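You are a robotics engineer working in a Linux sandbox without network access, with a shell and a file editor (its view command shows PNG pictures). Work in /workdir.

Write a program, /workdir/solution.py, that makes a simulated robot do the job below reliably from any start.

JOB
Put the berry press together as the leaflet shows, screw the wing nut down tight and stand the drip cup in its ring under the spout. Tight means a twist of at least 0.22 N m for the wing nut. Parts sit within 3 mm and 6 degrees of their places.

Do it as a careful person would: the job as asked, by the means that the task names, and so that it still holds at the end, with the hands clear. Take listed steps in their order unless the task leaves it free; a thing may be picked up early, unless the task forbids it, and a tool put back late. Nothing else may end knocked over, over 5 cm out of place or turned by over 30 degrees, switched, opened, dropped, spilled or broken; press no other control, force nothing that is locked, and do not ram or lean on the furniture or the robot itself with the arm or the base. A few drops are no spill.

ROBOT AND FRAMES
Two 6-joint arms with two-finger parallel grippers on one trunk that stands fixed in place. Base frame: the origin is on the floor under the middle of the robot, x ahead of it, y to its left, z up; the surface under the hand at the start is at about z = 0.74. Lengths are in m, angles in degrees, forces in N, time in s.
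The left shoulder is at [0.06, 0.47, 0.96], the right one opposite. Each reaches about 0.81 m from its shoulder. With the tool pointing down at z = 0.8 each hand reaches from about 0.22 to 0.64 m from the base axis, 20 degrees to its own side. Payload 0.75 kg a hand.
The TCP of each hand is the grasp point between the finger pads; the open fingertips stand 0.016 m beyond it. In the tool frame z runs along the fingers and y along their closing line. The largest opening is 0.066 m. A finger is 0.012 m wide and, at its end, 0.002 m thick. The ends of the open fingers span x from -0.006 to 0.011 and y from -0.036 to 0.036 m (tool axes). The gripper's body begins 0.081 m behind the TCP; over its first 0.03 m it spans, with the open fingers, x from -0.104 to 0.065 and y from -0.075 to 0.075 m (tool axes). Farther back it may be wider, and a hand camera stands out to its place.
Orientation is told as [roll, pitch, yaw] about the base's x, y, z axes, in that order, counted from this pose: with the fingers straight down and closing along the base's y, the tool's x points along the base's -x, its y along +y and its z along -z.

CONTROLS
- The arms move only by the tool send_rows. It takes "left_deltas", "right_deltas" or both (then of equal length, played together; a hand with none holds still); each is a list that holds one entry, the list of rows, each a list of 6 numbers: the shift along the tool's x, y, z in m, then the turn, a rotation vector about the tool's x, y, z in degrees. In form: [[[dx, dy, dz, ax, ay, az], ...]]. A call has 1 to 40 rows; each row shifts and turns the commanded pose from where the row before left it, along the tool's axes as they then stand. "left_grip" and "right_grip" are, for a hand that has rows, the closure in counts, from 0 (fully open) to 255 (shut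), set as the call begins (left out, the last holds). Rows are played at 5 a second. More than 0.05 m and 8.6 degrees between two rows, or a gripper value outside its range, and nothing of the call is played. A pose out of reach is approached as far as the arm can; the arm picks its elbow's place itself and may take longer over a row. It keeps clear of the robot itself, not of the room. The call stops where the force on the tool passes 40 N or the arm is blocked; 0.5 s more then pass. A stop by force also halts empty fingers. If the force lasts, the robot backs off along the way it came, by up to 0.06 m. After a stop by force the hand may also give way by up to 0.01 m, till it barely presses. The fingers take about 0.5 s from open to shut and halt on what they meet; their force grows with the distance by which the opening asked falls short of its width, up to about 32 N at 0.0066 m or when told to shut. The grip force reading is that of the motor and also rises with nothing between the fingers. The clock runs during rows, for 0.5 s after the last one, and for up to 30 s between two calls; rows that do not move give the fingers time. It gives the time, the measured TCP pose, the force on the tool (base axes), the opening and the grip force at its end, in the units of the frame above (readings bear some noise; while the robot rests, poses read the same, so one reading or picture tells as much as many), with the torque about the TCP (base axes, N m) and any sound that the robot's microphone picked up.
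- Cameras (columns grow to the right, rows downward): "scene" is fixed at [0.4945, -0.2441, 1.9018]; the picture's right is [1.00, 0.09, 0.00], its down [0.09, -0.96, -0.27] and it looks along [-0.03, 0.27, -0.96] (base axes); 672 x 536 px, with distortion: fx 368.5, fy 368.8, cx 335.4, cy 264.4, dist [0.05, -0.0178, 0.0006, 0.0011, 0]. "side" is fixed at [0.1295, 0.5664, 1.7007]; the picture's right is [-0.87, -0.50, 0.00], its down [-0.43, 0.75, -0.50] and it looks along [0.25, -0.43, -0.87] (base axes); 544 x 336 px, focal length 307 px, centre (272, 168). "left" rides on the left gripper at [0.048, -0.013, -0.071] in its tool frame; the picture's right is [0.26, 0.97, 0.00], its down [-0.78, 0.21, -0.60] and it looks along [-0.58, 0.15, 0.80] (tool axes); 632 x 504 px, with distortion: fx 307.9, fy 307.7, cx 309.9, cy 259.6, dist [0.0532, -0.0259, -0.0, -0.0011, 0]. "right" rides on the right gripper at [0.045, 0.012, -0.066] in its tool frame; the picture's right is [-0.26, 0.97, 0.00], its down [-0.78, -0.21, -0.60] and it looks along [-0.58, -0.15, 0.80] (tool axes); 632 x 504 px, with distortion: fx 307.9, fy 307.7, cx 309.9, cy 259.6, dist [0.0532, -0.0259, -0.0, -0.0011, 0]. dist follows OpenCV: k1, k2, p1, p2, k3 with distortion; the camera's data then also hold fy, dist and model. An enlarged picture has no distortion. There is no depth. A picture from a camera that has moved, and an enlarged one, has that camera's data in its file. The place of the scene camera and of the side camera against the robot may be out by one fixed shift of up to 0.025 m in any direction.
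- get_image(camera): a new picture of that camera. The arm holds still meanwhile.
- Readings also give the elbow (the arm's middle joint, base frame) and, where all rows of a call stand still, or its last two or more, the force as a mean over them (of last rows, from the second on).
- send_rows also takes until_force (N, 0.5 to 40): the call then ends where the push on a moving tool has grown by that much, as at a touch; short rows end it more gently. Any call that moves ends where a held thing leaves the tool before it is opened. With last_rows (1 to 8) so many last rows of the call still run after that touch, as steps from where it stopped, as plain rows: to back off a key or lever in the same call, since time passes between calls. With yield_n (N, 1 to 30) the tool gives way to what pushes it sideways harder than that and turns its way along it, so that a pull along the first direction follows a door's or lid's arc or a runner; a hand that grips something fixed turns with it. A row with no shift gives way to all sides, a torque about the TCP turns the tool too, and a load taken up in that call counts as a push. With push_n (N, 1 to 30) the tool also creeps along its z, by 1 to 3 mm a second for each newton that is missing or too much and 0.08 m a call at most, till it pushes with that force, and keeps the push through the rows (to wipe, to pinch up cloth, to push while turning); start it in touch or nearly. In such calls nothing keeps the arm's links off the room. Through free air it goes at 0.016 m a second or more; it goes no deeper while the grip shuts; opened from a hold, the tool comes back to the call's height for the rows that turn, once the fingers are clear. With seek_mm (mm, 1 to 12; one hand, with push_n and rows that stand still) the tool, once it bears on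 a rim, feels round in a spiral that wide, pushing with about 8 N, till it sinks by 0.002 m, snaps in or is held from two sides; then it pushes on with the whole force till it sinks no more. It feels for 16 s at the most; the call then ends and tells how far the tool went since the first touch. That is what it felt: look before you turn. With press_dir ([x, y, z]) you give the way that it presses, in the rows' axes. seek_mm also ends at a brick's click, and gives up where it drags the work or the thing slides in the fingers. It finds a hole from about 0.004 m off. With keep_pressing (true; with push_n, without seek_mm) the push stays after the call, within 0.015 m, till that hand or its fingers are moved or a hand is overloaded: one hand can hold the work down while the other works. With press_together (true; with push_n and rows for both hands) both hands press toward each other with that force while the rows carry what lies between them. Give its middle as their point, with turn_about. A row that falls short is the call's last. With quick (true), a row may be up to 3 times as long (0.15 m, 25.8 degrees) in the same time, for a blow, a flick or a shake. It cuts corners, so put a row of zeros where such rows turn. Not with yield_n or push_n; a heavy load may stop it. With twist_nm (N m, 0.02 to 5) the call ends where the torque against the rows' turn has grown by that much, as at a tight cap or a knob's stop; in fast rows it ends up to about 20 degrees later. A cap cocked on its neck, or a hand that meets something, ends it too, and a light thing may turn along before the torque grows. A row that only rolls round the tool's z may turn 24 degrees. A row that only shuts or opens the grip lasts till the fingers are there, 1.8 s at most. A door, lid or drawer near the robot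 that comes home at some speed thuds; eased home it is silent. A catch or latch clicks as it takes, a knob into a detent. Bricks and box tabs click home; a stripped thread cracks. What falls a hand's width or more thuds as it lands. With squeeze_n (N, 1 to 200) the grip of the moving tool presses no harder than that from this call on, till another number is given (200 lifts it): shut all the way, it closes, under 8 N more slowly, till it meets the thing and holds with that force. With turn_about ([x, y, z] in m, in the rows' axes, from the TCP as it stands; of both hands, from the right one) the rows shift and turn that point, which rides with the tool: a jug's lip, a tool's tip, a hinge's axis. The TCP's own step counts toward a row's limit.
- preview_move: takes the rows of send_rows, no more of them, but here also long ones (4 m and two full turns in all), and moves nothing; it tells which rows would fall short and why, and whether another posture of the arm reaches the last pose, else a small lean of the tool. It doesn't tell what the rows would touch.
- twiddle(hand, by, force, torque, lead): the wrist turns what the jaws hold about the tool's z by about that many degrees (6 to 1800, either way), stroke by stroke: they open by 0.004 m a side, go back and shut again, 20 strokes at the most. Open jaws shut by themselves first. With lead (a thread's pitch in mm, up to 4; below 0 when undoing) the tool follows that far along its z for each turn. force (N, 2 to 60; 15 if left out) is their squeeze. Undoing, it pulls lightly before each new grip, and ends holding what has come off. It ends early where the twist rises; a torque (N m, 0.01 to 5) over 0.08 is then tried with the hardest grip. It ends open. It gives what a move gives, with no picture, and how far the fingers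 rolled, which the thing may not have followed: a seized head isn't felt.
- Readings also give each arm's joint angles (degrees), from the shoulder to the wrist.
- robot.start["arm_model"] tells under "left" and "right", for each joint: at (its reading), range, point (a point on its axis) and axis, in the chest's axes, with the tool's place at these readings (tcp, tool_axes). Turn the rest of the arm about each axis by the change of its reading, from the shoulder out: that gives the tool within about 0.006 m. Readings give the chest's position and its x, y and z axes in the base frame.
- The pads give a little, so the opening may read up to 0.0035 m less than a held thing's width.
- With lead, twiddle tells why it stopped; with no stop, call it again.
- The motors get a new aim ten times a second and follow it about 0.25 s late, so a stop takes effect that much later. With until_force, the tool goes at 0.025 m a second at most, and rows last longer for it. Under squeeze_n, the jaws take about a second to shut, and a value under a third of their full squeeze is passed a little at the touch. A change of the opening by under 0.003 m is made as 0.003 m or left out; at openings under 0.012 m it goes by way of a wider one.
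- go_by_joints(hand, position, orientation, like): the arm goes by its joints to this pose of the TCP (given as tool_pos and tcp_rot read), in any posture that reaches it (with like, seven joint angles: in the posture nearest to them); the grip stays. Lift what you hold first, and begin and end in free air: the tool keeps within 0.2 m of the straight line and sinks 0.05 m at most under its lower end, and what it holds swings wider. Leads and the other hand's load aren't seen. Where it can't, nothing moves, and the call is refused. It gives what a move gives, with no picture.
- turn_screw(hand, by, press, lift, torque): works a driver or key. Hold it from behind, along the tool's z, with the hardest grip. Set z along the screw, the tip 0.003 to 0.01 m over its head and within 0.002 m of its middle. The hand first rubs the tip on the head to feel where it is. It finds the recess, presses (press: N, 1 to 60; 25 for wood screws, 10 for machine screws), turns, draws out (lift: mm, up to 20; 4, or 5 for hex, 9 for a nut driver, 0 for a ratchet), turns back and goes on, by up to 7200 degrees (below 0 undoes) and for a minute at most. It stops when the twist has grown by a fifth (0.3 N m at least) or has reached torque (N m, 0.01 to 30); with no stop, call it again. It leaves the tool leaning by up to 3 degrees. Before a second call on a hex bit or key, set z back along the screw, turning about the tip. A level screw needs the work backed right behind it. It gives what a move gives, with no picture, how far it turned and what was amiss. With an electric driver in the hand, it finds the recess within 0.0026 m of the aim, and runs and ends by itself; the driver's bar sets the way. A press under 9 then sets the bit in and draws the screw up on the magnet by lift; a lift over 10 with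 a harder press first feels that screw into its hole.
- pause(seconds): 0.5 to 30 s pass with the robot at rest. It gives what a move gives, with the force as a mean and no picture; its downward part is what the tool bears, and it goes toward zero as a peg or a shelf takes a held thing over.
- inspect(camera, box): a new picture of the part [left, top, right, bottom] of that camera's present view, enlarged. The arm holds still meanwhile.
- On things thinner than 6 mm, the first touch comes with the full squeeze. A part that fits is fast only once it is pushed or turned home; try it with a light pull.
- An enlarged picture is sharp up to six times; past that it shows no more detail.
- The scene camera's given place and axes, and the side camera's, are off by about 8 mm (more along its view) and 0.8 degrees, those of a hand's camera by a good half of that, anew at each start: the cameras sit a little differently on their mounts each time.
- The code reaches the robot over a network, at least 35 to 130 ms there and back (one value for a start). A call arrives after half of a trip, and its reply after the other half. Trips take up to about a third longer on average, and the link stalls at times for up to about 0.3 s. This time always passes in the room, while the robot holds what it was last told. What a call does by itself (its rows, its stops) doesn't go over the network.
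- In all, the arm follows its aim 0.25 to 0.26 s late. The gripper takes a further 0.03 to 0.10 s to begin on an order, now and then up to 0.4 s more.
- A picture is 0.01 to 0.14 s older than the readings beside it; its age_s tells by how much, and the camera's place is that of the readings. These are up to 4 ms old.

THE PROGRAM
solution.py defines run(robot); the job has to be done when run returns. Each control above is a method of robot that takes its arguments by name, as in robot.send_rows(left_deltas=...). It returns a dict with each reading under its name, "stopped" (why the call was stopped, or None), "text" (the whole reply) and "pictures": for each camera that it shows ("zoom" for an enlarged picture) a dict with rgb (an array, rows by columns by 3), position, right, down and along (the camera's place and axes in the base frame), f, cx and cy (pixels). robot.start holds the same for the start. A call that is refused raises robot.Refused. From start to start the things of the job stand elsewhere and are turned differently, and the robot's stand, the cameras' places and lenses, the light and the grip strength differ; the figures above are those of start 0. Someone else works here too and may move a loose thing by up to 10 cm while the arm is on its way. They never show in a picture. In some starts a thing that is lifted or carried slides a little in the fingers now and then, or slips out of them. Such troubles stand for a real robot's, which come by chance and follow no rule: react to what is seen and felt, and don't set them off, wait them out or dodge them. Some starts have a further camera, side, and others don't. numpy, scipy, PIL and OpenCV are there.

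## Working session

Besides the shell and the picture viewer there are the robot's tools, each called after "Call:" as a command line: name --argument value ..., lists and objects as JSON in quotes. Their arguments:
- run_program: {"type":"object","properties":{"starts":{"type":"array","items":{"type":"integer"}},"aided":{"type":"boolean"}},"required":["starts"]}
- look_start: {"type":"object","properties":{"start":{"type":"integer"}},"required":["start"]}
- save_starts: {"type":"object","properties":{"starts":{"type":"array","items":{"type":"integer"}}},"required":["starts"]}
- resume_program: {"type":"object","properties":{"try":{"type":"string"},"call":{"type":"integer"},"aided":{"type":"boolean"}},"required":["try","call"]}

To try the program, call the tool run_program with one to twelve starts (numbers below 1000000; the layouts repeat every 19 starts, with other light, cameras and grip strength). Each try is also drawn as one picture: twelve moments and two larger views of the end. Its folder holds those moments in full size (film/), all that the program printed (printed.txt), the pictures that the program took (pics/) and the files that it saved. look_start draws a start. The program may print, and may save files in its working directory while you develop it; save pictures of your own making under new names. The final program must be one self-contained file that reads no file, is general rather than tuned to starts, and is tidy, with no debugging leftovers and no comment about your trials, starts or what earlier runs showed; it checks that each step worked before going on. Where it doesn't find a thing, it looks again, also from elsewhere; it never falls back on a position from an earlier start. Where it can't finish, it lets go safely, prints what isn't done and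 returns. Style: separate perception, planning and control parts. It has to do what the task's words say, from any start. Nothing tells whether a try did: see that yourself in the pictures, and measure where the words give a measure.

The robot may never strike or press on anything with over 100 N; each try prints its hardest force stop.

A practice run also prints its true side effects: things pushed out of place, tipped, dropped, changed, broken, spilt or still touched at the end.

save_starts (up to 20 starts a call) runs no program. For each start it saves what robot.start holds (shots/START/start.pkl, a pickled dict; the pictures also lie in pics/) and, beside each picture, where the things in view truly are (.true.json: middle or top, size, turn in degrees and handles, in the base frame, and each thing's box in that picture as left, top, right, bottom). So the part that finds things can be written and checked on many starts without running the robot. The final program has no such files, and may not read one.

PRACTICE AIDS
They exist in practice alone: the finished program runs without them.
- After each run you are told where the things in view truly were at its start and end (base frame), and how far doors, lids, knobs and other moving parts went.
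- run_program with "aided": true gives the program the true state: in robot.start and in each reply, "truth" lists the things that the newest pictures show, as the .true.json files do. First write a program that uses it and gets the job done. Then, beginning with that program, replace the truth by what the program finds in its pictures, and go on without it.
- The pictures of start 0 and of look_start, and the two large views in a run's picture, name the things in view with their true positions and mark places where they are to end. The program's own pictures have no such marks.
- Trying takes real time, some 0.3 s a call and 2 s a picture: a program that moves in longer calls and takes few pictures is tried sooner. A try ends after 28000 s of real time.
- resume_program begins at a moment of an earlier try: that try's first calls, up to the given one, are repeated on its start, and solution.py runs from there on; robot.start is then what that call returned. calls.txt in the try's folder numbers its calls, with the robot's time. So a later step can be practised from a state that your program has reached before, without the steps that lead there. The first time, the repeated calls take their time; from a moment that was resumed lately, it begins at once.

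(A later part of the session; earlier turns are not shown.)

```bash
cd /workdir && cat src/60_job.py
```

```text
# ======================================================================================
# Control: the steps of the job
# ======================================================================================

PARKED = {"left": np.array([35, -30, 75, 0, 100, 0]) * DEG, "right": np.array([-35, -30, 75, 0, 100, 0]) * DEG}

# Twists of the wing nut in N m. The cranking arm feels them roughly, the wrist finely; 0.22 counts as tight.
SNUG_TWIST, SURE_TWIST, FULL_TWIST = 0.32, 0.35, 0.44

# With less grip in N, the hoop tips when a lug is held by its sides. Held firmly, it is let go this far over its
# seat, as the inner finger has no room beside a stave.
WEAK_GRIP, HOOP_FALL = 28, 13.5 * MM

SEARCH_POINTS = np.array([(x, y, TABLE_Z) for x, y in ((0.3, 0.1), (0.3, 0.45), (0.55, 0.5), (0.58, 0.2))])

TRIAL_RADII = np.array([0, 0, 1, 1, 1.2, 1.4, 0, 1.6, 1.8, 2, 1, 2.2, 2.4, 2.6, 1.5, 2.8, 3, 3.2]) * MM


class Job:
    def __init__(self, robot):
        self.arms = {hand: Arm(robot, hand) for hand in HANDS}
        self.eyes = Eyes(robot)
        self.world, self.planner, self.active = None, None, None
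        self.goals, self.tight, self.troubles, self.searched = [], False, [], {}

    def travel(self, arm, q):
        """Moves an arm through free air, once the other is out of the way."""
        if self.active is not arm:
            self.park()
        self.active = arm
        if np.isnan(q).any():
            raise Trouble(f"the {arm.name} arm cannot reach")
        arm.follow(self.planner.route(arm, q))

    def park(self):
        """Takes the working arm out of the way and out of the scene camera's view."""
        arm = self.active
        if arm is not None:
            if not arm.has_part():
                arm.held, end = None, self.planner.way_out(arm)
                if end is not None:
                    arm.through([end], free=False)
            arm.follow(self.planner.route(arm, PARKED[arm.name]))
            arm.anchor()
        self.active = None

    def prepare(self):
        """Clears the view, surveys the table and measures the errors of both arms."""
        if self.world is None:
            for arm in self.arms.values():
                arm.follow([arm.q - np.array([0, 8, 0, 0, 0, 0]) * DEG, PARKED[arm.name]])
            self.eyes.survey()
            self.world = self.eyes.world
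            self.planner = Planner(self.world, {hand: arm.kin for hand, arm in self.arms.items()})
        for arm in self.arms.values():
            arm.calibration = self.world.calibration
            self.calibrate(arm)
        for hand, arm in self.arms.items():
            arm.kin = self.planner.kinematics[hand] = arm.kin.with_limits(arm.offsets, arm.offsets)
        self.eyes.settle_survey()
        self.goals = [goal for step in leaflet_goals(self.world.press) for goal in self.planner.hardest_first(step)]
        return True

    def calibrate(self, arm):
        """Looks at the press from three different postures, and from more if it is hard to make out."""
        dish, visited, good = apply(self.world.press, DISH_FLOOR * Z), [], 0
        for distances in ((0.30, 0.26, 0.28), (0.24, 0.33)):
            looks = []
            for distance in distances:
                visited.append(self.planner.new_vantage(arm, dish, distance, visited))
                self.travel(arm, visited[-1])
                looks.append((self.eyes.hand_view(arm), copy.copy(arm)))
            self.eyes.learn_mount(arm, [view for view, _ in looks])
            for view, then in looks:
                then.camera = arm.camera
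                good += self.eyes.calibrate(then, view)
                log("offsets", arm.name, r1(arm.offsets, 1 / DEG), r1(then.q, 1 / DEG, 0))  #D
            if good >= 2:
                return
        raise Trouble(f"the {arm.name} hand's camera does not find the press")

    def approach(self, plan, parts):
        """Has a chain of holds planned for one of the parts, and goes over it with a hand near that part.

        Returns the chain, or None if there is none.
        """
        chain, planner = plan(parts), self.planner.stretched()
        for _ in range(4):
            if chain is None:
                break
            log("=====", describe(chain))  #D
            take = chain[0]
            arm, part, tool = self.arms[take.hand], take.site, take.tool(take.pose)
            self.travel(arm, planner.stand_off(arm, take))
            part.fresh = False
            self.eyes.see_part(arm, part, neighbours=True)
            chain = plan([part], [arm.name], tool) or plan(parts)
            if chain and (chain[0].hand, chain[0].site) == (arm.name, part):
                take = chain[0]
                near = shifted(take.tool(take.pose), 1.2 * APPROACH * take.room)
                if (np.linalg.norm(step_between(tool, near)[3:]) > 25 * DEG
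                        or planner.line_gap(arm, near, take.opening) < 2 * MM):
                    self.travel(arm, planner.stand_off(arm, take))
                log("chain", describe(chain))  #D
                return chain
        return None

    def reach(self, take, look):
        """Brings the fingers to just in front of a part, after a last look at it; returns the tool's pose on it."""
        arm, part = self.arms[take.hand], take.site
        relative = inverse(part.T) @ take.pose
        arm.set_opening(take.opening)
        arm.through([shifted(take.tool(take.pose), share * APPROACH * take.room) for share in (1.2, 1)], 20 * MM)
        tool = take.tool(look(arm, part) @ relative)
        check_truth(self, part, "near")  #D
        arm.through([shifted(tool, distance * MM * take.room) for distance in (30, 18)])
        arm.through([shifted(tool, 6 * MM * take.room)])
        return tool

    def drag(self, hold):
        """Hooks a fingertip into a part and slides it along the table."""
        arm, part, shift = self.arms[hold.hand], hold.site, hold.lift[0]
        tool = self.reach(hold, self.eyes.see_part)
        hooked = shifted(tool, -HOOK_DEPTH * Z)
        log("drag from", r1(arm.miss(tool, FINGERTIP)), r1(arm.force, 1), r1(arm.q, 1 / DEG), r1(hold.lift[0]))  #D
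        arm.through([tool, hooked], 4 * MM, free=False)
        log("hooked", r1(arm.miss(tool, FINGERTIP)), r1(arm.force, 1))  #D
        snap("hooked", self.eyes.hand_view(arm), [])  #D
        arm.through([shifted(hooked, shift)], 5 * MM, free=False)
        log("dragged", r1(arm.miss(shifted(tool, shift), FINGERTIP)), r1(arm.force, 1))  #D
        snap("dragged", self.eyes.hand_view(arm), [])  #D
        arm.through([shifted(tool, shift + APPROACH * Z)], free=False)
        before, part.T = part.middle, shifted(part.T, shift)
        self.survey(part.kind)
        if any(np.linalg.norm(other.middle - before) < 10 * MM for other in self.world.loose(part.kind)):
            raise Trouble(f"the {part.kind.name} has not followed the fingertips")

    def grip(self, take, look):
        """Shuts the fingers on a part, after a last look at it; returns the tool's pose on it."""
        arm, part = self.arms[take.hand], take.site
        tool = self.reach(take, look)
        arm.through([tool], free=False)
        log("at part", r1(arm.pose[:3, :3].T @ arm.miss(tool, PAD)), r1(arm.torque, 1, 2), r1(arm.force, 1))  #D
        arm.close(part.kind, take.width)
        log("closed", r1([arm.opening, take.width]), r1(arm.torque, 1, 2), r1(arm.force, 1), arm.squeeze)  #D
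        if not -4.5 * MM < arm.opening - take.width < 3 * MM:
            arm.release(take)
            self.world.letdowns.append(part)
            raise Trouble(f"the fingers did not close on the {part.kind.name}")
        return tool

    def pick(self, take):
        """Takes up a part."""
        arm, part = self.arms[take.hand], take.site
        part.T = take.pose
        tool = self.grip(take, self.eyes.see_part)
        arm.held, arm.take, arm.grasp = part, take, pinched(part, inverse(part.T) @ arm.pose, take.grasp)
        arm.through([shifted(tool, step) for step in take.lift], free=False)
        if part.kind is HOOP:
            self.check_grasp(arm, self.eyes.hand_view(arm))

    def check_grasp(self, arm, view):
        """Looks at the held part; tells whether it can be made out. A hoop that has begun to tip will go on."""
        seen = self.eyes.see_held(arm, view)
        swivel = angle_between(arm.grasp[:3, 2], arm.take.grasp[:3, 2])
        if arm.held.kind is HOOP and swivel > (12 + 3 * len(self.troubles)) * DEG:
            snap("droop", view, [(arm.held.shape, arm.held_pose)])  #D
            raise Trouble("the hoop hangs down in the fingers")
        return seen

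    def hoist(self, arm):
        arm.through([self.planner.raised(arm, arm.aimed_pose)], 20 * MM, free=False)

    def lay_back(self, arm):
        """Leaves the held part where it was taken. While it props the hand up, the hand draws away from its far end."""
        (first, *onward), away = self.planner.way_back(arm)
        self.travel(arm, arm.kin.solve(first))
        drawn = 0.0
        with contextlib.suppress(Trouble):
            for T in onward:
                arm.through([shifted(T, drawn * away)], 8 * MM, free=False)
                drawn += np.clip(2 * (arm.miss(arm.aimed_pose, PAD)[2] - 8 * MM), 0, 25 * MM)
                log("  lay", r1(arm.miss(arm.aimed_pose, PAD)), r1([drawn]), r1(arm.force, 1))  #D
        arm.release(arm.take)

    def sight(self, arm, put):
        """Looks at the held part and the press; returns the part's seat as it appears to this arm."""
        for _ in range(2):
            view = self.eyes.hand_view(arm)
            held = self.check_grasp(arm, view)
            press = self.eyes.see_press(arm, view) if put.site.in_press else None
            keep_look(self, arm, view, press)  #D
            if press is None:
                return put.pose
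            if held and press.quality > 0.5:
                return press.T @ inverse(self.world.press) @ put.pose
            if held and press.seen < 0.05:
                return put.pose
        raise Trouble(f"the {arm.held.kind.name} and its place cannot be made out")

    def hover(self, arm, put):
        """Carries the held part to the start of its approach; returns its seat as seen from there.

        The hoop may tip in the fingers, so it comes to the press from high above, after a look at it.
        """
        start = arm.holding_at(shifted(put.pose, put.site.approach[0]))
        if arm.held.kind is HOOP and put.site.in_press:
            self.hoist(arm)
            self.travel(arm, arm.kin.solve(self.planner.raised(arm, start)))
            self.check_grasp(arm, self.eyes.hand_view(arm))
        self.travel(arm, arm.kin.solve(shifted(start, 8 * MM * Z)))
        arm.through([start])
        return self.sight(arm, put)

    def feel_in(self, arm, put, seat):
        """Tries spots round the seat, lightly, till the part passes the rim; returns the seat where it did."""
        entry, setbacks = put.site.entry, min(len(self.troubles), 3)
        for k, radius in enumerate(TRIAL_RADII):
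            spot = shifted(seat, (1 + 0.25 * setbacks) * radius * turn((2.4 * k + len(self.troubles)) * Z) @ X)
            for height in (6, 3, 1) if k % 3 == 0 else (3, 1):
                arm.through([arm.holding_at(spot, entry + height * MM)])
            log("try", k, off(arm, seat))  #D
            if arm.lower(spot, max(entry - 11 * MM, -3 * MM)) < entry - min(6 * MM, 0.6 * entry):
                log("in", k, off(arm, seat))  #D
                return spot
            arm.through([arm.holding_at(spot, entry + (6 if k % 3 < 2 else 10) * MM)], 4 * MM, free=False)
            if k % 3 == 2:
                seat = self.sight(arm, put)
        raise Trouble(f"the {arm.held.kind.name} does not go in")

    def insert(self, arm, put, seat):
        """Takes the held part from the start of its approach down onto its seat."""
        goal = put.site
        arm.through([arm.holding_at(shifted(seat, shift)) for shift in goal.approach[:-1]])
        arm.through([arm.holding_at(shifted(seat, goal.approach[-1]))])
        if arm.is_caught():
            raise Trouble(f"the {arm.name} hand is caught on the way to the {goal.kind.name}'s place")
        seat = self.sight(arm, put)
        checkpoint(self, goal.name, put=put, seat=seat)  #D
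        if goal.in_press:
            seat = self.feel_in(arm, put, seat)
            for _ in range(6):
                before = arm.height_over(seat)
                if before < 9 * MM or arm.lower(seat, 4 * MM, 10 * MM) > before - 3 * MM:
                    break
        bottom = -3 * MM if goal.in_press else -24 * MM
        height = arm.lower(seat, bottom)
        log("down", off(arm, seat))  #D
        if goal.in_press and height > np.clip(goal.entry - 10 * MM, 7 * MM, 18 * MM):
            raise Trouble(f"the {goal.kind.name} does not go all the way down")
        if height < -15 * MM:
            raise Trouble(f"nothing bears the {goal.kind.name} there")
        if goal.kind is not CUP or not goal.in_press:
            arm.through([arm.holding_at(seat, max(height - 1 * MM, bottom))], free=False)

    def put(self, put, goal):
        """Leaves the held part where planned. If it has moved in the fingers, its way to the goal is planned anew."""
        arm = self.arms[put.hand]
        for _ in range(3):
            seat = self.hover(arm, put)
            slip = step_between(put.grasp @ frame(PAD), arm.grasp @ frame(PAD))
            log("slip", rs(slip))  #D
            if np.linalg.norm(slip[:3]) < 4 * MM and np.linalg.norm(slip[3:]) < 5 * DEG:
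                break
            planned, put = put, self.planner.plan_held(arm, goal, put.site is goal) or put
            log("anew", describe([put]))  #D
            if put is planned:
                break
        else:
            seat = self.hover(arm, put)
        try:
            self.insert(arm, put, seat)
        except Trouble:
            if goal.kind is not HOOP:
                arm.through([arm.holding_at(shifted(seat, shift)) for shift in put.site.approach[::-1]], free=False)
            raise
        self.let_go(arm, put)

    def let_go(self, arm, put):
        part, goal = arm.held, put.site
        settled = shifted(put.pose, -goal.fall * Z)
        part.T = settled if goal.in_press else self.world.rest(part.kind, arm.held_pose, 9 * Z)
        part.placed, part.fresh, goal.part = goal.in_press, False, part
        log("release", off(arm, put.pose), r1(apply(arm.grasp, FINGERTIP)))  #D
        arm.release(put)
        if not goal.in_press:
            return
        seat, step = self.eyes.see_seated(arm, part)
        if sits(part.kind, step):
            return
        if part.kind is CUP and step is not None and len(self.troubles) < 4:
            self.take_out(arm, put, shifted(seat, step[:3] + np.cross(step[3:], CUP.height * Z)))
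            raise Trouble("the drip cup rides on the edge of its ring")
        self.inspect(arm, goal)

    def take_out(self, arm, put, pose):
        """Grips the part that has just been let go, where it is seen, and takes it back along its approach."""
        goal, tool = put.site, arm.holding_at(pose)
        arm.through([shifted(tool, 8 * MM * put.room)])
        arm.through([tool], free=False)
        arm.close(goal.kind, put.width)
        arm.held, goal.part = goal.part, None
        arm.held.placed = False
        arm.through([shifted(tool, shift) for shift in goal.approach[::-1]], free=False)

    def inspect(self, arm, goal):
        """Looks from elsewhere at a part that was not seen to sit. If it turns up loose, its goal is open again."""
        part, visited = goal.part, [arm.q]
        for _ in range(2):
            visited.append(self.planner.new_vantage(arm, part.middle, 0.2, visited))
            self.travel(arm, visited[-1])
            if sits(part.kind, self.eyes.see_seated(arm, part)[1]):
                return
        log("DOUBT", goal.name)  #D
        self.world.parts.remove(part)
        self.survey()
        if not self.world.lacks(part.kind):
            goal.part = None
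            raise Trouble(f"the {part.kind.name} has not stayed in its place")
        goal.doubtful = True
        self.world.parts.append(part)

    def run_down(self, arm, crank, nut, look):
        """Cranks the nut down its thread till about a turn is left; returns its foot as it appears to this arm.

        The fingertips begin on the far side, and after each trouble behind the other wing.
        """
        T = look()
        angle = heading(T) + 90 * DEG
        angle += math.pi * (len(self.troubles) + (np.dot([math.cos(angle), math.sin(angle), 0], crank.slant) < 0))
        for rise in (40, 22, 0):
            arm.through([crank.tool(T[:3, 3] + rise * MM * Z, angle)], free=rise > 0)
        for _ in range(14):
            turns = min((nut.T[2, 3] - self.world.press[2, 3] - STACK_TOP - 2.2 * MM) / PITCH, 1)
            if turns < 0.1:
                return T[:3, 3]
            shares = np.linspace(0, turns, math.ceil(36 * turns) + 1)[1:]
            arm.through([crank.tool(T[:3, 3] - share * PITCH * Z, angle - share * 2 * math.pi) for share in shares],
                        10 * MM, free=False)
            if turns < 1:
                return T[:3, 3] - turns * PITCH * Z
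            T = look()
            if abs(wrap(angle - 12 * DEG - heading(T), math.pi)) > 35 * DEG:
                raise Trouble("the wing nut has not followed the fingertips")
        raise Trouble("the wing nut does not go down its thread")

    def draw_snug(self, arm, crank, foot, friction):
        """Pushes the wing on in short steps, each from where the fingertips have got to, till the nut resists."""
        bias, swing = friction
        twist, spun, before = 0.0, 0.0, apply(arm.pose, crank.contact) - foot
        for _ in range(110):
            lever_arm = apply(arm.pose, crank.contact) - foot
            angle, radius = math.atan2(lever_arm[1], lever_arm[0]), np.linalg.norm(lever_arm[:2])
            ahead = np.array([math.sin(angle), -math.cos(angle), 0])
            twist = radius * ((bias - arm.force) @ ahead - abs(swing @ ahead))
            spun, before = spun + (lever_arm - before) @ ahead / crank.RADIUS, lever_arm
            log("  draw", round(angle / DEG), round(spun / DEG), r1([radius, lever_arm[2]]), "twist", round(twist, 2), r1(arm.force, 1), r1(arm.miss(arm.aimed_pose, FINGERTIP)))  #D
            if twist > SNUG_TWIST:
                return
            stray = crank.point(foot - Z * PITCH * min(spun / (2 * math.pi), 1), angle) - foot - lever_arm
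            lag = arm.miss(arm.aimed_pose, FINGERTIP)
            if stray[2] < -7 * MM or lag[2] > 26 * MM:
                raise Trouble("the fingertips ride up on the wing nut")
            if spun > 2.2 * 2 * math.pi or np.linalg.norm(lag) > 88 * MM:
                break
            stride = 6.5 * MM if twist < 0.15 else (6.5 - 3.5 * abs(unit(swing) @ ahead)) * MM
            arm.through([shifted(arm.aimed_pose, stride * ahead + 0.5 * stray)], free=False)
        raise Trouble("the wing nut does not get snug")

    def screw_down(self, nut):
        """Screws the nut down with the shut fingertips behind one of its wings."""
        crank = self.planner.crank(nut.T[:3, 3])
        arm = self.arms[crank.hand]
        over = crank.tool(nut.T[:3, 3] + 40 * MM * Z, math.atan2(*(nut.T[:3, 3] - arm.kin.shoulder)[1::-1]))
        self.travel(arm, arm.kin.solve(over))
        arm.set_opening(0)
        friction, look = arm.friction(), functools.partial(self.eyes.see_nut, arm, nut, [])
        try:
            self.draw_snug(arm, crank, self.run_down(arm, crank, nut, look), friction)
        finally:
            eased = shifted(arm.pose, 4 * MM * unit(np.cross(Z, arm.pose[:3, 3] - nut.middle)))
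            arm.through([eased], free=False)
            arm.through([shifted(eased, 40 * MM * Z), over], free=False)
        self.check_nut(arm, nut)
        return True

    def check_nut(self, arm, nut):
        """Sees that the nut has come down onto the washer, from elsewhere if it does not show."""
        visited = [arm.q]
        for _ in range(3):
            with contextlib.suppress(Trouble):
                self.eyes.see_nut(arm, nut, [])
                break
            visited.append(self.planner.new_vantage(arm, nut.middle, 0.2, visited))
            self.travel(arm, visited[-1])
        if nut.T[2, 3] - self.world.press[2, 3] > STACK_TOP + 4 * MM:
            raise Trouble("the wing nut is not down on the washer")

    def tighten(self, nut):
        """Grips the nut by its hub and turns it on by a stroke at most; tells whether the wrist has felt it tight."""
        planner, look = self.planner.stretched(), functools.partial(self.eyes.see_nut, press_fits=[])
        hold = planner.wring(nut)
        log("=====", describe([hold]), round(math.atan2(hold.grasp[1, 1], hold.grasp[0, 1]) % math.pi / DEG))  #D
        arm, relative = self.arms[hold.hand], inverse(nut.T) @ hold.pose
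        self.travel(arm, planner.stand_off(arm, hold))
        look(arm, nut)
        hold.pose = nut.T @ relative
        tool, twist = self.grip(hold, look), 0.0
        try:
            for angle in np.linspace(0, STROKE, 21)[1:]:
                arm.through([turned_about(tool, apply(tool, PAD), -angle * Z)], free=False)
                log("  wring", round(angle / DEG), round(-turn_vector(arm.pose[:3, :3] @ tool[:3, :3].T)[2] / DEG, 1), r1(arm.torque, 1, 2), round(arm.torque @ arm.pose[:3, 2] / arm.pose[2, 2], 2), r1(arm.force, 1), r1(arm.aimed_q - arm.q, 1 / DEG), round(arm.opening / MM, 1))  #D
                twist = max(twist, arm.twist())
                if twist > FULL_TWIST:
                    break
        finally:
            arm.through([arm.pose], free=False)
            arm.release(hold)
        self.check_nut(arm, nut)
        self.tight = twist > SURE_TWIST
        if self.tight:
            self.survey()
        return self.tight

    def next_goal(self, kind):
        return next(goal for goal in self.goals if goal.kind is kind and goal.part is None)

    def carry(self, parts, planner, away=()):
        """Takes one of the parts one stage on its way; tells whether there was a way."""
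        goal = self.next_goal(parts[0].kind)
        goal.stop_short(HOOP_FALL * planner.firm)
        chain = self.approach(functools.partial(planner.plan, goal, away=away), parts)
        if chain:
            self.pick(chain[0])
            self.put(chain[1], goal)
        return bool(chain)

    def pull(self, parts):
        """Drags one of the parts into reach; tells whether there was a way."""
        chain = self.approach(self.planner.drag, parts)
        if chain:
            self.drag(chain[0])
        return bool(chain)

    def fetch(self, parts, away=()):
        """Moves one of the parts on; tells whether there was a way. For a far one the arm stretches, or drags it."""
        means = [lambda: self.carry(parts, self.planner.stretched(), away), lambda: self.pull(parts)]
        if len(self.troubles) % 2:
            means.reverse()
        planners = [self.planner]
        if parts[0].kind is HOOP and (len(self.troubles) % 3 or self.is_weak()):
            firm = Planner(self.world, self.planner.kinematics, firm=True)
            planners = [firm, firm.stretched()] + planners
        return any(self.carry(parts, planner, away) for planner in planners) or any(attempt() for attempt in means)

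    def is_weak(self):
        return max(arm.strength for arm in self.arms.values()) < WEAK_GRIP

    def make_room(self, parts, goal):
        """Carries off a part that may be in the way; tells whether there was one."""
        others, points = self.planner.in_the_way(parts, goal)
        return any(self.carry([other], self.planner, points) for other in others[:4])

    def find(self, kind):
        """The loose parts of a kind. If none is known, looks again from above and then with the hands' cameras."""
        if not self.world.loose(kind):
            self.survey(kind)
        for arm, point in itertools.product(self.arms.values(), SEARCH_POINTS):
            if self.world.loose(kind):
                break
            with contextlib.suppress(Trouble):
                side, visited = np.sign(arm.kin.shoulder[1]), self.searched.setdefault((arm.name, *point), [])
                visited.append(self.planner.new_vantage(arm, point * [1, side, 1], 0.3, visited))
                self.travel(arm, visited[-1])
                arm.set_opening(FULL_OPENING)
                self.eyes.search(arm, kind)
        if not self.world.loose(kind):
            raise Missing(f"no {kind.name} is to be found")
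        return self.world.loose(kind)

    def advance(self, goal):
        """Makes one move toward a goal; tells whether it is met."""
        if goal.part is None:
            parts = self.find(goal.kind)
            if not (self.fetch(parts) or self.make_room(parts, goal)):
                raise Missing(f"no {goal.kind.name} can be brought to its place")
        return goal.part is not None

    def look_ahead(self):
        """Gets a part out from behind the press while it can be reached; tells whether no more is to be done."""
        return not any(self.fetch([part], [self.world.press[:3, 3]]) for part in self.planner.shadowed(self.goals))

    def recover(self, direct):
        """Gets back to a known state: a held part is built in, or else put down and the table looked over again."""
        arm = self.active
        if arm is not None and arm.has_part():
            if arm.held.kind is HOOP and np.linalg.norm((arm.pose - self.world.press)[:2, 3]) < 0.2:
                self.hoist(arm)
            self.eyes.see_held(arm, self.eyes.hand_view(arm))
            goal = self.next_goal(arm.held.kind)
            direct = direct and goal is next(other for other in self.goals if other.part is None)
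            put = None if goal.kind is HOOP else self.planner.plan_held(arm, goal, direct)
            if put is None:
                self.lay_back(arm)
            else:
                self.put(put, goal)
            if goal.part is not None:
                return
        if self.world is not None:
            self.survey()

    def survey(self, wanted=None):
        """Clears the view and looks the table over again."""
        self.park()
        before = self.world.press
        self.eyes.survey(wanted)
        for goal in self.goals:
            goal.seat = self.world.press @ inverse(before) @ goal.seat

    def persist(self, name, step, tries):
        """Repeats a step till it tells that it is done, and recovers from trouble on the way."""
        self.troubles, upset = [], False
        for _ in range(tries):
            try:
                if upset:
                    self.recover(direct=len(self.troubles) % 2)
                upset = False
                if step():
                    return
            except (Trouble, np.linalg.LinAlgError) as trouble:
                print(f"{name}: {trouble}")
                log("TROUBLE", name, trouble)  #D
                self.troubles, upset = self.troubles + [trouble], True
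                if sum(isinstance(earlier, Missing) for earlier in self.troubles) == 3:
                    break
        raise Trouble(f"{name} did not work out")

    def assemble(self):
        self.persist("looking round", self.prepare, 3)
        checkpoint(self, "ready")  #D
        with contextlib.suppress(Trouble):
            self.persist("looking ahead", self.look_ahead, 8)
        for goal in self.goals:
            log("#####", goal.name)  #D
            self.persist(goal.name, functools.partial(self.advance, goal), 20)
            if goal.kind is NUT:
                checkpoint(self, "nut on")  #D
                for name, step, tries in (("screwing down", self.screw_down, 4), ("tightening", self.tighten, 16)):
                    with contextlib.suppress(Trouble):
                        self.persist(name, functools.partial(step, goal.part), tries)

    def finish(self):
        """Sets down what a hand still holds, takes the hands clear and tells what is not done."""
        for _ in range(2):
            with contextlib.suppress(Trouble):
                if self.active is not None and self.active.has_part():
                    self.recover(direct=False)
        with contextlib.suppress(Trouble):
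            self.park()
        undone = [goal.name for goal in self.goals if goal.part is None] if self.goals else ["all steps"]
        undone += ["tightening the wing nut"] * (not self.tight)
        unsure = [goal.name for goal in self.goals if goal.doubtful]
        if undone:
            print("Not done: " + ", ".join(undone))
        else:
            print("The press is together, the nut is tight, the cup is in its ring.")
        if unsure:
            print("Built in, but not seen to sit: " + ", ".join(unsure))


def sits(kind, step):
    """Whether a part that is seen this step from its seat, if it is seen at all, is in its place."""
    return (step is not None and np.linalg.norm(step[:2]) < 3.5 * MM and abs(step[2]) < 4 * MM
            and np.linalg.norm(step[3:]) < (2.7 if kind is CUP else 4) * DEG)


def pinched(part, touch, planned):
    """The tool's pose in a part's frame once the fingers have squared and centred the part between them."""
    if part.kind.fold:
        touch = turned_about(touch, apply(touch, PAD), turn_vector(turn_between(touch[:3, 1], planned[:3, 1])))
    across = touch[:3, 1]
    return shifted(touch, across * (across @ (apply(planned, PAD) - apply(touch, PAD))))


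def run(robot):
    job = Job(robot)
    try:
        job.assemble()
    except Trouble as trouble:
        print(f"Giving up: {trouble}")
    finally:
        job.finish()
```

```bash
cd /workdir && cat src/42_planner.py
```

```text
# ======================================================================================
# Planning: grasps, reach and clearance
# ======================================================================================

TRUNK = Item(Shape({None: [box((-300, 175), (-620, 620), (500, 838))]}), np.eye(4))
APPROACH = 40 * MM
GAPS = np.array([11, 7.5, 4.5]) * MM
NEVER = np.inf
RELAY_COST = 1.5
HOOK_DEPTH = 5 * MM
HOISTED_Z = TABLE_Z + 0.35
STROKE = 40 * DEG


def posture_cost(kin, tools):
    """How awkward it is for an arm to take these poses; NEVER where it cannot."""
    q = kin.solve(tools)
    fold, roll, pitch = (q[..., 2] - kin.bend) / DEG, np.abs(q[..., 3]) / DEG, q[..., 4] / DEG
    able = (kin.margin(q) > 3.5 * DEG) & (fold > 18) & (fold < 138) & (roll < 125) & (pitch > 14)
    cost = (np.maximum(50 - fold, 0) / 28) ** 2 + (np.maximum(35 - pitch, 0) / 25) ** 2 + 0.3 * (roll / 90) ** 2
    return np.where(able, cost, NEVER)


def flips(kin, tools):
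    """Whether a joint has to swing round between poses that lie close together."""
    return np.abs(np.diff(kin.solve(tools), axis=0)).max() > 60 * DEG


def backed(tool, distance):
    return shifted(tool, -distance * tool[:3, 2])


def clearance(points, radii, items, floor=TABLE_Z, enough=40 * MM):
    """The least gap between the balls and the items or the table, for each row of balls."""
    gaps = np.minimum(points[..., 2] - radii - floor, enough)
    radii = np.broadcast_to(radii, gaps.shape)
    for item in items:
        near = np.linalg.norm(points - item.middle, axis=-1) < item.shape.radius + radii + enough
        if near.any():
            gaps[near] = np.minimum(gaps[near], item.distance(points[near]) - radii[near])
    return gaps.min(-1)


def hand_at(tools, opening):
    """The hand's balls at each of the poses."""
    middles, radii = hand_balls(round(min(opening, FULL_OPENING) / MM))
    return np.array([apply(T, middles) for T in tools]), radii


def arm_at(kin, tools, opening):
    """The balls of the hand and the forearm at each of the poses."""
    points, radii = hand_at(tools, opening)
    forearms = [np.linspace(*kin.chain(q)[1][2:4], 7)[1:-1] for q in kin.solve(np.array(tools))]
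    return np.concatenate([points, forearms], axis=1), np.r_[radii, np.full(5, FOREARM_RADIUS)]


def crowding(kin, tools, opening, items):
    """Cost of the arm's nearness to things at the poses. It may come close to what is under the fingertips."""
    points, radii = arm_at(kin, tools, opening)
    points = np.array([points, points + 4.5 * MM * Z]).reshape(2, -1, 3)
    touch, gap = clearance(points, np.tile(radii, len(tools)), items, enough=10 * MM)
    if touch < 0.4 * MM or gap < 1.2 * MM:
        return NEVER
    return (max(5 * MM - gap, 0) / (3 * MM)) ** 2 + (10 * MM - gap) / (16 * MM)


class Grasps:
    """Ways to hold a part: poses of the tool in the part's frame, widths and costs."""

    def __init__(self, rows):
        self.tools, self.widths, self.costs = map(np.array, zip(*rows))


@functools.lru_cache(maxsize=None)
def grasps_of(kind, firm=False):
    """Each pinch of a kind of part, with the tool tilted about the line along which it closes."""
    rows, body = [], Item(kind.shape, np.eye(4))
    tilts = np.arange(-135, 136, 7.5) if kind is STAVE else np.arange(-60, 61, 5)
    for (point, closing, width, cost), tilt in itertools.product(FIRM_PINCHES if firm else kind.pinches, tilts * DEG):
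        across = turn(Z * (closing or 0) * DEG) @ X
        ahead = turn(across * tilt) @ -Z
        R, pad = np.c_[np.cross(across, ahead), across, ahead], np.array(point) * MM
        pad[2] = max(pad[2], (1.6 + 7 * math.cos(tilt) + 5 * abs(math.sin(tilt))) * MM)
        if kind is STAVE and closing and abs(tilt) > 25 * DEG:
            pad[0] = -3 * MM * np.sign(ahead[0])
        tool = frame(pad - R @ PAD, R)
        if clearance(*hand_at([tool], (width + 3) * MM), [body], -NEVER)[0] > 0:
            out_of_sight = apply(inverse(tool), body.middle)[0] < -40 * MM
            rows.append((tool, width * MM, cost + 1.5 * out_of_sight))
    return Grasps(rows)


@functools.lru_cache(maxsize=None)
def touches():
    """Poses of the tool in which the lowest corner of its shut fingertips, or of an open one, is at the origin."""
    rows = []
    for bearing, tilt, roll in itertools.product(range(0, 360, 12), range(22, 56, 4), range(0, 360, 30)):
        R = turn(Z * bearing * DEG) @ turn(Y * tilt * DEG) @ turn(Z * roll * DEG) @ TOOL_DOWN
        corner = FINGERTIP - np.sign(R[2].round(3)) * [4.8 * MM, 1.7 * MM, 0]
        rows += [(frame(-R @ (corner + side * FULL_OPENING / 2 * Y), R), abs(side) * FULL_OPENING, 0.0)
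                 for side in (-1, 0, 1) if side * R[2, 1] < 0.01]
    return Grasps(rows)


class Hold:
    """One way for an arm to take a part at a site or leave it there, where the part has the given pose.

    A skewed tool is turned about the vertical, so that its closing fingers swivel the part.
    Checking adds the fingers' opening, the direction in which the hand has room, and the steps of a lift or drag.
    """

    def __init__(self, hand, site, pose, grasp, width, skew):
        self.hand, self.site, self.pose, self.grasp, self.width, self.skew = hand, site, pose, grasp, width, skew
        self.opening, self.room, self.lift, self.cost = None, None, None, NEVER

    def tool(self, pose):
        return turned_about(pose @ self.grasp, apply(pose @ self.grasp, PAD), Z * self.skew)


class Holds:
    """All holds that are within reach at some sites, each of which offers some poses of the part.

    Reach, also along the displacements in way, is reckoned at once. check(hold) adds the cost of crowding on demand.
    """

    def __init__(self, kinematics, grasps, sites, poses, way, check, skews=(0.0,)):
        self.grasps, self.sites, self.poses = grasps, sites, np.concatenate(poses)
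        self.check, self.checked = check, {}
        up = np.einsum("kj,gji->kgi", self.poses[:, 2, :3], grasps.tools[:, :3, :3])
        heights = self.poses[:, 2] @ grasps.tools[:, :, 3].T - TABLE_Z
        k, g = np.nonzero((up[..., 2] < -math.cos(73 * DEG)) & ((up @ BULGES.T).min(-1) + heights > 17 * MM))
        leaning = (np.arccos(np.minimum(-up[k, g, 2], 1)) / (50 * DEG)) ** 2 * np.where(up[k, g, 0] < 0, 1.2, 0.7)
        columns = []
        for hand, skew in itertools.product(kinematics, skews):
            tools = self.poses[k] @ grasps.tools[g]
            pads = tools[:, :3] @ np.r_[PAD, 1]
            tools[:, :3, :3] = turn(Z * skew) @ tools[:, :3, :3]
            tools[:, :3, 3] = pads - tools[:, :3, :3] @ PAD
            costs = np.zeros(len(k))
            for step in (np.eye(4), *way):
                able = costs < NEVER
                costs[able] = np.maximum(costs[able], posture_cost(kinematics[hand], step @ tools[able]))
            costs += leaning + grasps.costs[g] / 2 + abs(skew) / (25 * DEG)
            columns.append(np.c_[costs, k, 2 * g + HANDS.index(hand), np.full(len(k), skew)][costs < NEVER])
        self.cost, pose, grip, self.skew = np.concatenate(columns).T.copy()
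        self.pose, self.grip = pose.astype(int), grip.astype(int)
        self.site = np.repeat(np.arange(len(sites)), [len(offer) for offer in poses])[self.pose]

    def confirm(self, n):
        """An entry as a hold, with its full cost."""
        if n not in self.checked:
            g, hand = divmod(self.grip[n], 2)
            hold = Hold(HANDS[hand], self.sites[self.site[n]], self.poses[self.pose[n]], self.grasps.tools[g],
                        self.grasps.widths[g], self.skew[n])
            self.cost[n] += self.check(hold)
            hold.cost, self.checked[n] = self.cost[n], hold
        return self.checked[n]

    def prefer(self, tool):
        """Makes the holds dearer the more their tool is turned from the given pose, if there is one."""
        if tool is not None:
            turned = self.poses[self.pose, :3, :3] @ self.grasps.tools[self.grip // 2, :3, :3]
            self.cost += 0.5 * np.minimum(np.linalg.norm(turned - tool[:3, :3], axis=(1, 2)), 1)

    def as_takes(self):
        return self, self.site, self.grip

    def as_puts(self):
        return self, self.grip, self.site


def cheapest_chain(layers, bound=NEVER):
    """A cheap chain of one hold from each layer, with its cost, or None if there is none below the bound.

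    A layer has holds, and for each the numbers that link it to the layers before and after.
    """
    if not all(len(holds.cost) for holds, _, _ in layers):
        return None, NEVER
    nodes, best = 1 + max(links.max() for _, *both in layers for links in both), (None, NEVER)
    for tries in itertools.count():
        totals, onward = [], np.zeros(nodes)
        for holds, before, after in reversed(layers):
            totals.insert(0, holds.cost + onward[after])
            onward = np.full(nodes, NEVER)
            np.minimum.at(onward, before, totals[0])
        if onward.min() >= min(bound, best[1] - 0.2 - 0.01 * tries):
            return best
        node, entries = onward.argmin(), []
        for (holds, before, after), total in zip(layers, totals):
            entries.append((holds, np.where(before == node, total, NEVER).argmin()))
            node = after[entries[-1][1]]
        if all(holds.confirm(n).cost < NEVER for holds, n in entries[:1] + entries[:0:-1]):
            chain = [holds.confirm(n) for holds, n in entries]
            if sum(hold.cost for hold in chain) < min(bound, best[1]):
                best = chain, sum(hold.cost for hold in chain)


class Planner:
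    """Plans chains of holds: take, put on a free spot, take again, and so on, and put in place.

    A firm planner is for the hoop alone, and has only those holds from which it cannot tip.
    """

    def __init__(self, world, kinematics, firm=False):
        self.world, self.kinematics, self.firm = world, kinematics, firm

    def stretched(self):
        """A planner that goes closer to the joints' limits."""
        kinematics = {hand: kin.with_limits(-1.6 * DEG, 1.6 * DEG) for hand, kin in self.kinematics.items()}
        return Planner(self.world, kinematics, self.firm)

    def obstacles(self, without=()):
        return self.world.items(without) + [TRUNK]

    def find_room(self, hold, tool, items, gaps):
        """Chooses how far the fingers open and which way the hand comes and goes; returns the cost."""
        kin, back, best = self.kinematics[hold.hand], -tool[:3, 2], NEVER
        directions = [(0, back)] + [(0.3, unit(back + Z)), (0.5, Z)] * bool(back[2] < 0.95)
        for k, gap in enumerate(gaps + 14 * MM * abs(math.sin(hold.skew))):
            opening = min(hold.width + 2 * gap, FULL_OPENING)
            there = crowding(kin, [tool], opening, items) if 0.35 * k < best else NEVER
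            for extra, direction in directions:
                tools = [shifted(tool, APPROACH * share * direction) for share in (0, 0.3, 0.65, 1.2)]
                postures = posture_cost(kin, np.array(tools))
                extra += 0.35 * k + postures.max() - min(postures.min(), 100)
                if extra + there < best:
                    cost = extra + max(there, crowding(kin, tools[1:], opening, items))
                    if cost < best:
                        best, hold.opening, hold.room = cost, opening, direction
        return best

    def find_lift(self, hold, tool, pose, items):
        """Chooses the steps by which the part is lifted clear; returns the cost."""
        kin, points = self.kinematics[hold.hand], apply(pose, hold.site.kind.points)
        touching = min(clearance(points, 0.0, items), 1 * MM) - 1 * MM
        outward = unit((points.mean(0) - self.world.press[:3, 3]) * [1, 1, 0])
        inward = unit((kin.shoulder - points.mean(0)) * [1, 1, 0])
        firsts = (12 * MM * Z, -25 * MM * tool[:3, 2], 30 * MM * outward + 6 * MM * Z, 20 * MM * inward + 8 * MM * Z)
        for k, first in enumerate(firsts):
            hold.lift = [first, first + 25 * MM * Z, first + 55 * MM * Z]
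            tools = [shifted(tool, step) for step in hold.lift]
            if (posture_cost(kin, np.array(tools)).max() < NEVER
                    and clearance(points + np.array([first / 2] + hold.lift)[:, None], 0.0, items).min() > touching
                    and crowding(kin, tools, hold.width, items) < NEVER):
                return 0.4 * k
        return NEVER

    def takes(self, parts, hands=HANDS):
        """The holds that pick up one of the parts where it is."""
        kind, levels = parts[0].kind, {part: self.world.misfit(part.kind, part.T) * Z for part in parts}

        def check(hold):
            pose, others = shifted(hold.pose, -levels[hold.site]), self.obstacles([hold.site])
            tool = hold.tool(pose)
            swivelled = tool @ inverse(hold.grasp)
            if hold.skew and (kind is STAVE and pose[2, 2] > 0.5 and hold.width > 20 * MM
                              or clearance(apply(swivelled, kind.points) + 3 * MM * Z, 0.0, others) < 1 * MM):
                return NEVER
            cost = self.find_room(hold, tool, others + [Item(kind.shape, pose)], GAPS)
            return cost + self.find_lift(hold, tool, swivelled, others) if cost < NEVER else NEVER

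        skews = np.array([0, 13, -13, 26, -26, 39, -39] if kind in (STAVE, HOOP) else [0]) * DEG
        return Holds({hand: self.kinematics[hand] for hand in hands}, grasps_of(kind, self.firm), parts,
                     [part.T @ kind.turns for part in parts], [], check, skews)

    def take_cost(self, part):
        return cheapest_chain([self.takes([part]).as_takes()])[1]

    def puts(self, goals, items, hands=HANDS, grasps=None):
        """The holds that set a part down at one of the goals, which differ only in their seats.

        A stave that is held by the narrow edges of its tenon is too wobbly for its pocket. From a part that is
        left to fall, the fingers barely open and go straight up.
        """
        kind, way = goals[0].kind, goals[0].way()

        def check(hold):
            kin, tool = self.kinematics[hold.hand], hold.tool(hold.pose)
            wobbly = kind is STAVE and hold.width > 20 * MM and apply(hold.grasp, PAD)[2] > SHOULDER
            if wobbly and hold.site.in_press or flips(kin, np.array(way) @ tool):
                return NEVER
            if hold.site.fall:
                hold.opening, hold.room = hold.width + 4.5 * MM, Z
                return crowding(kin, np.array([np.eye(4), *way]) @ tool, hold.opening, items)
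            cost = self.find_room(hold, tool, items + [Item(kind.shape, hold.pose)], GAPS[1:])
            return max(cost, crowding(kin, np.array(way) @ tool, hold.width, items)) if cost < NEVER else NEVER

        return Holds({hand: self.kinematics[hand] for hand in hands}, grasps or grasps_of(kind, self.firm), goals,
                     [goal.seat @ goal.turns for goal in goals], way, check)

    def hardest_first(self, goals):
        """Sorts the goals of one step so that those come first which their neighbours would hinder most."""
< truncated lines 293-332 >
....as_takes(), self.puts([goal], items).as_puts()]
            chain = cheapest_chain([down] + onward)[0] or cheapest_chain([down])[0]
        return chain[0] if chain else None

    def raised(self, arm, T):
        """The pose over a given one from which even a hanging hoop clears the press, or the highest in reach."""
        tools = np.array([shifted(T, rise * Z) for rise in np.linspace(0, max(HOISTED_Z - T[2, 3], 0), 12)])
        return tools[np.cumprod(posture_cost(arm.kin, tools[1:]) < NEVER).sum()]

    def way_back(self, arm):
        """Poses of the tool that lay the held part down where it was, and the level direction away from its far end.

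        As the part may hang down, they lead from above onto an arc round that end.
        """
        tool, middle = arm.take.tool(arm.held.T), apply(arm.held_pose, arm.held.shape.middle)
        span = 2.1 * (arm.held.middle - apply(tool, PAD)) * [1, 1, 0]
        steepest = np.clip(110 * DEG - angle_between(middle - apply(arm.pose, PAD), -Z), 0, 90 * DEG)
        arc = [shifted(tool, (1 - math.cos(angle)) * span + (0.9 * np.linalg.norm(span) * math.sin(angle) + 3 * MM) * Z)
               for angle in np.linspace(steepest, 0, 14)]
        arc = [T for T in arc[:-1] if arm.kin.margin(arm.kin.solve(shifted(T, 50 * MM * Z))) > 0] + arc[-1:]
        return [shifted(arc[0], 50 * MM * Z)] + arc, -unit(span)

    def drag_ends(self, part):
        """Shifts along which a part can slide to where it is easier to take, with their costs, cheapest first."""
        start, others, ends = part.T, self.obstacles([part]), []
        points = apply(start, part.kind.points)
        points[:, 2] = np.maximum(points[:, 2], points[:, 2].min() + 4.5 * MM)
        least = min(clearance(points, 0.0, others), 4 * MM) - 1 * MM
        for direction in circle(1, 0, 16):
            for length in np.arange(20, 141, 20) * MM:
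                passed = points + direction * (length - np.array([[[0]], [[10 * MM]]]))
                if clearance(passed, 0.0, others).min() < least or not self.world.on_table(
                        (part.middle + direction * (length + 20 * MM))[None])[0]:
                    break
                if round(length / MM) in (40, 80, 120):
                    part.T = shifted(start, direction * length)
                    ends.append((self.take_cost(part) + length / (80 * MM), direction * length))
                    part.T = start
        return sorted((end for end in ends if end[0] < NEVER), key=lambda end: end[0])

    def drag(self, parts, hands=HANDS, near=None):
        """A chain of one hold with which a fingertip hooks one of the parts and drags it into reach, or None."""
        reacher = self.stretched()
        for part in parts:
            others, hooks = self.obstacles([part]), apply(part.T, part.kind.hooks)
            ends = self.drag_ends(part) if len(hooks) and self.take_cost(part) > 3 else []

            def check(hold):
                kin, tool = reacher.kinematics[hold.hand], hold.tool(hold.pose)
                cost = reacher.find_room(hold, shifted(tool, 3 * MM * Z), others + [part], np.zeros(1))
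                for end_cost, shift in ends if cost < NEVER else ():
                    hold.lift, tools = [shift], [shifted(tool, shift * share) for share in (0, 0.25, 0.5, 0.75, 1)]
                    if (angle_between(shift, (hold.pose[:3, 3] - part.middle) * [1, 1, 0]) < 75 * DEG
                            and posture_cost(kin, frame(-HOOK_DEPTH * Z) @ np.array(tools)).max() < NEVER):
                        extra = crowding(kin, tools + [shifted(tools[-1], APPROACH * Z)], hold.width, others)
                        if extra < NEVER:
                            return max(cost, extra) + end_cost - ends[0][0]
                return NEVER

            if ends:
                holds = Holds({hand: reacher.kinematics[hand] for hand in hands}, touches(), [part],
                              [np.array([frame(point) for point in hooks])], [frame(-HOOK_DEPTH * Z)], check)
                holds.prefer(near)
                chain = cheapest_chain([holds.as_takes()])[0]
                if chain:
                    return chain
        return None

    def shadowed(self, goals):
        """The loose parts that no hand could take once the goals for the kinds before theirs are met."""
        world, found = copy.copy(self.world), []
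        world.parts = [part for part in self.world.parts if part.placed]
        for kind, group in itertools.groupby(goals, lambda goal: goal.kind):
            found += [part for part in self.world.loose(kind)
                      if kind is not STAVE and Planner(world, self.kinematics).take_cost(part) > 6]
            world.parts += [Item(kind.shape, goal.seat, kind) for goal in group]
        return found

    def in_the_way(self, parts, goal):
        """Loose parts near the given ones or their goal, nearest first."""
        points = np.array([part.middle for part in parts] + [goal.seat[:3, 3]])
        gaps = {other: other.distance(points).min() for other in self.world.parts
                if not other.placed and other not in parts}
        return sorted((other for other in gaps if gaps[other] < 0.14), key=gaps.get), points

    def free_spots(self, kind, items, lying, away=()):
        """Goals for setting a part down for a while: upright, and for a stave also lying if asked."""
        postures = [upright((0, 0, 0), yaw * DEG) for yaw in (np.arange(0, 180, 22.5) if kind.fold else [0])]
        spots = [shifted(T, place) for place in self.free_places(kind.radius, items, away) for T in postures]
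        if lying and kind is STAVE:
            on_face = frame((-kind.height / 2, 0, 7 * MM), turn(Y * 90 * DEG))
            on_edge = frame((0, kind.height / 2, 16 * MM), turn(X * 90 * DEG))
            spots += [upright(place, yaw * DEG) @ T for place in self.free_places(42 * MM, items, away)
                      for yaw in range(0, 360, 30) for T in (on_face, on_edge)]
        return [free_spot(kind, seat) for seat in spots]

    def free_places(self, radius, items, away):
        """Level places with room round them, well spread over the known part of the table."""
        grid = self.world.level_places(radius + 6 * MM)
        reaches = np.array([np.linalg.norm((grid - kin.shoulder)[:, :2], axis=1) for kin in self.kinematics.values()])
        grid = grid[(reaches.min(0) > 0.22) & (reaches.min(0) < 0.64)]
        for point in away:
            grid = grid[np.linalg.norm(grid[:, :2] - point[:2], axis=1) > 0.16]
        column = np.vstack([circle(radius, z) for z in np.arange(30, 110, 19) * MM] + [30 * MM * Z])
        loose = [item for item in items if item.kind]
        room = np.minimum(clearance(grid[:, None] + column, 0.0, items, 0, 28 * MM),
                          clearance(grid[:, None] + 5 * MM * Z, radius, loose, -NEVER, 28 * MM))
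        far = np.max([np.linalg.norm(grid - kin.shoulder, axis=1) for kin in self.kinematics.values()], axis=0)
        places = []
        for k in np.argsort(0.1 * far - room):
            if room[k] > 14 * MM and all(np.linalg.norm(grid[k] - other) > 0.035 + 0.2 * max(far[k] - 0.72, 0)
                                         for other in places):
                places.append(grid[k])
        return places

    def crank(self, foot):
        """The most upright way for a hand to crank the nut."""
        choices = []
        for hand, tilt, azimuth, roll in itertools.product(HANDS, range(0, 55, 5), (-15, 0, 15), (0, 180)):
            kin = self.kinematics[hand]
            facing = math.atan2(*(foot - kin.shoulder)[1::-1]) + azimuth * DEG
            crank = Crank(hand, turn(Z * facing) @ turn(-Y * tilt * DEG) @ turn(Z * roll * DEG) @ TOOL_DOWN)
            tools = np.array([crank.tool(foot + Z * up * MM, angle * DEG)
                              for up in (-14, 40) for angle in range(0, 360, 30)])
            cost = posture_cost(kin, tools).max() + ((tilt + 9 * (roll > 0)) / 40) ** 2 + abs(azimuth) / 100
            choices.append((cost, crank))
        cost, crank = min(choices, key=lambda pair: pair[0])
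        if cost == NEVER:
            raise Trouble("no hand can reach round the wing nut")
        return crank

    def wring(self, nut):
        """A hold on the hub of the nut on the spindle, from which the hand can turn it on by a stroke.

        Fingers just behind the wings are best, as they cannot slip far round the hub.
        """
        way = np.array([turned_about(np.eye(4), nut.middle, -share * STROKE * Z) for share in (0, 0.5, 1)])

        def check(hold):
            kin, tool = self.kinematics[hold.hand], hold.tool(hold.pose)
            if hold.width < 20 * MM or flips(kin, way @ tool):
                return NEVER
            behind = math.atan2(hold.grasp[1, 1], hold.grasp[0, 1]) % math.pi
            return (max(self.find_room(hold, tool, self.obstacles(), GAPS),
                        crowding(kin, way @ tool, hold.width, self.obstacles([nut]))) + behind / (40 * DEG))

        holds = Holds(self.kinematics, grasps_of(NUT), [nut], [nut.T @ NUT.turns], way[1:], check)
        chain = cheapest_chain([holds.as_takes()])[0]
        if chain is None:
            raise Trouble("no hand can grip the wing nut on the spindle")
        return chain[0]

    def stand_off(self, arm, take):
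        """Joint angles for a pose well back from a take, with the part in view and a clear way to it."""
        tool, items, choices = take.tool(take.pose), self.obstacles(), []
        near, righting = shifted(tool, APPROACH * take.room), turn_vector(turn_between(tool[:3, 2], -Z))
        for share, back, up in itertools.product((0, 0.3, 0.55), (100, 75, 130, 50), (10, 40, 70)):
            T = shifted(backed(turned_about(tool, apply(tool, PAD), share * righting), back * MM), up * MM * Z)
            way, sight = between(near, T, 20 * MM), apply(inverse(T @ arm.camera), take.site.middle)
            if (posture_cost(self.kinematics[arm.name], np.array(way)).max() < NEVER and arm.straight([near] + way)
                    and angle_between(sight, Z) < 31 * DEG):
                gaps = clearance(*hand_at(way, take.opening), items, enough=25 * MM)
                cost = share + abs(back + up - 115) / 100 + (25 - gaps[-1] / MM) / 10 + max(5 - gaps.min() / MM, 0) / 2
                choices.append((cost, T))
        return arm.kin.solve(min(choices, key=lambda pair: pair[0], default=(0, near))[1])

    def line_gap(self, arm, T, opening):
        """The least gap that a hand keeps on the straight way to a pose, past its first millimetres."""
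        way = between(arm.aimed_pose, T, 10 * MM)
        if not arm.straight([arm.aimed_pose] + way):
            return -NEVER
        return clearance(*hand_at(way, opening), self.obstacles([arm.held]), enough=20 * MM).min()

    def way_out(self, arm):
        """A pose a little way off, to which a hand can withdraw from among things; None if there is no need or way."""
        T = arm.aimed_pose
        if self.line_gap(arm, T, arm.opening) >= 20 * MM:
            return None
        ends = [shifted(T, 45 * MM * unit(Z * up - T[:3, 2] * (1 - up))) for up in (0, 0.5, 1)]
        gaps = [self.line_gap(arm, end, arm.opening) for end in ends]
        return ends[np.argmax(gaps)] if max(gaps) > -NEVER else None

    def route(self, arm, target):
        """Joint vectors that take an arm to the target's, high over the table and clear of everything.

        A held part is given room to swivel in the fingers.
        """
        start, items = arm.aimed_q, self.obstacles([arm.held])
        middles, radii = hand_balls(round(arm.opening / MM))
        if arm.held is not None:
            carried = apply(inverse(arm.grasp), arm.held.kind.points[::2])
            droop = 2 * MM + 0.25 * np.linalg.norm(carried - PAD, axis=1)
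            middles, radii = np.vstack([middles, carried]), np.r_[radii, droop]
        radii = np.r_[radii, np.full(3, 45 * MM)]

        def slack(path):
            count = np.ceil(np.abs(np.diff(path, axis=0)).max(1) / (3 * DEG)).astype(int) + 1
            chains = [arm.kin.chain(q) for a, b, n in zip(path, path[1:], count) for q in np.linspace(a, b, n)]
            points = np.array([np.vstack([apply(T, middles), np.linspace(joints[2], joints[3], 4)[1:]])
                               for T, joints, _ in chains])
            gaps = clearance(points, radii, items, TABLE_Z + 75 * MM, 30 * MM)
            way = np.r_[0, np.cumsum(np.linalg.norm(np.diff(points[:, 0], axis=0), axis=1))]
            needed = np.minimum(gaps[0] + 0.2 * way, gaps[-1] + 0.2 * (way[-1] - way)) - 2 * MM
            return (gaps - np.minimum(needed, 25 * MM)).min()

        lifts = [np.array([0, up, fold, 0, 0, 0]) * DEG
                 for up, fold in ((0, 0), (-9, 0), (-20, 10), (-22, 0), (-42, 22))]
        paths = [np.array([start, start + a, target + b, target]) for a in lifts for b in lifts]
        paths = sorted((path for path in paths if arm.kin.margin(path[1:3]).min() > 0 and path[1:3, 2].max() < 152 * DEG
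                        and arm.kin.outreach(path[1:3]).min() > 0.09),
                       key=lambda path: np.abs(np.diff(path[:, :3], axis=0)).max(1).sum())
        rated = []
        for path in paths:
            rated.append((slack(path), path))
            if rated[-1][0] >= 0:
                break
        worst, path = max(rated, key=lambda pair: pair[0], default=(-NEVER, None))
        if worst < -12 * MM:
            raise Trouble(f"there is no clear way for the {arm.name} arm")
        return path[1:]

    def vantages(self, arm, point, distance, margin):
        """Poses of the tool, with their costs, from which its camera looks at a point."""
        cameras = []
        for slope, azimuth, roll in itertools.product((12, 28, 44), range(0, 360, 30), range(0, 360, 30)):
            R = turn(Z * azimuth * DEG) @ turn(Y * slope * DEG) @ turn(Z * roll * DEG) @ TOOL_DOWN
            cameras.append(frame(point - distance * R[:, 2], R @ turn(-X * 14 * DEG)))
        tools = np.array(cameras) @ inverse(arm.camera)
        costs, items = posture_cost(arm.kin, tools), self.obstacles()
        for k in np.flatnonzero(costs < NEVER):
            if clearance(*hand_at(tools[k:k + 1], arm.opening), items, TABLE_Z + 50 * MM, margin)[0] < margin:
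                costs[k] = NEVER
        return tools[costs < NEVER], costs[costs < NEVER]

    def new_vantage(self, arm, point, distance, visited):
        """Joint angles for a look at a point, as unlike the visited ones as can be."""
        tools, costs = self.vantages(arm, point, distance, 50 * MM)
        if not len(tools):
            raise Trouble(f"the {arm.name} hand cannot get a view")
        joints = arm.kin.solve(tools)
        novelty = [np.linalg.norm(np.minimum(np.abs(joints - q), 60 * DEG), axis=1) for q in visited]
        return joints[np.argmin(costs - (1.5 * np.min(novelty, axis=0) if visited else -np.abs(joints[:, 5])))]
```

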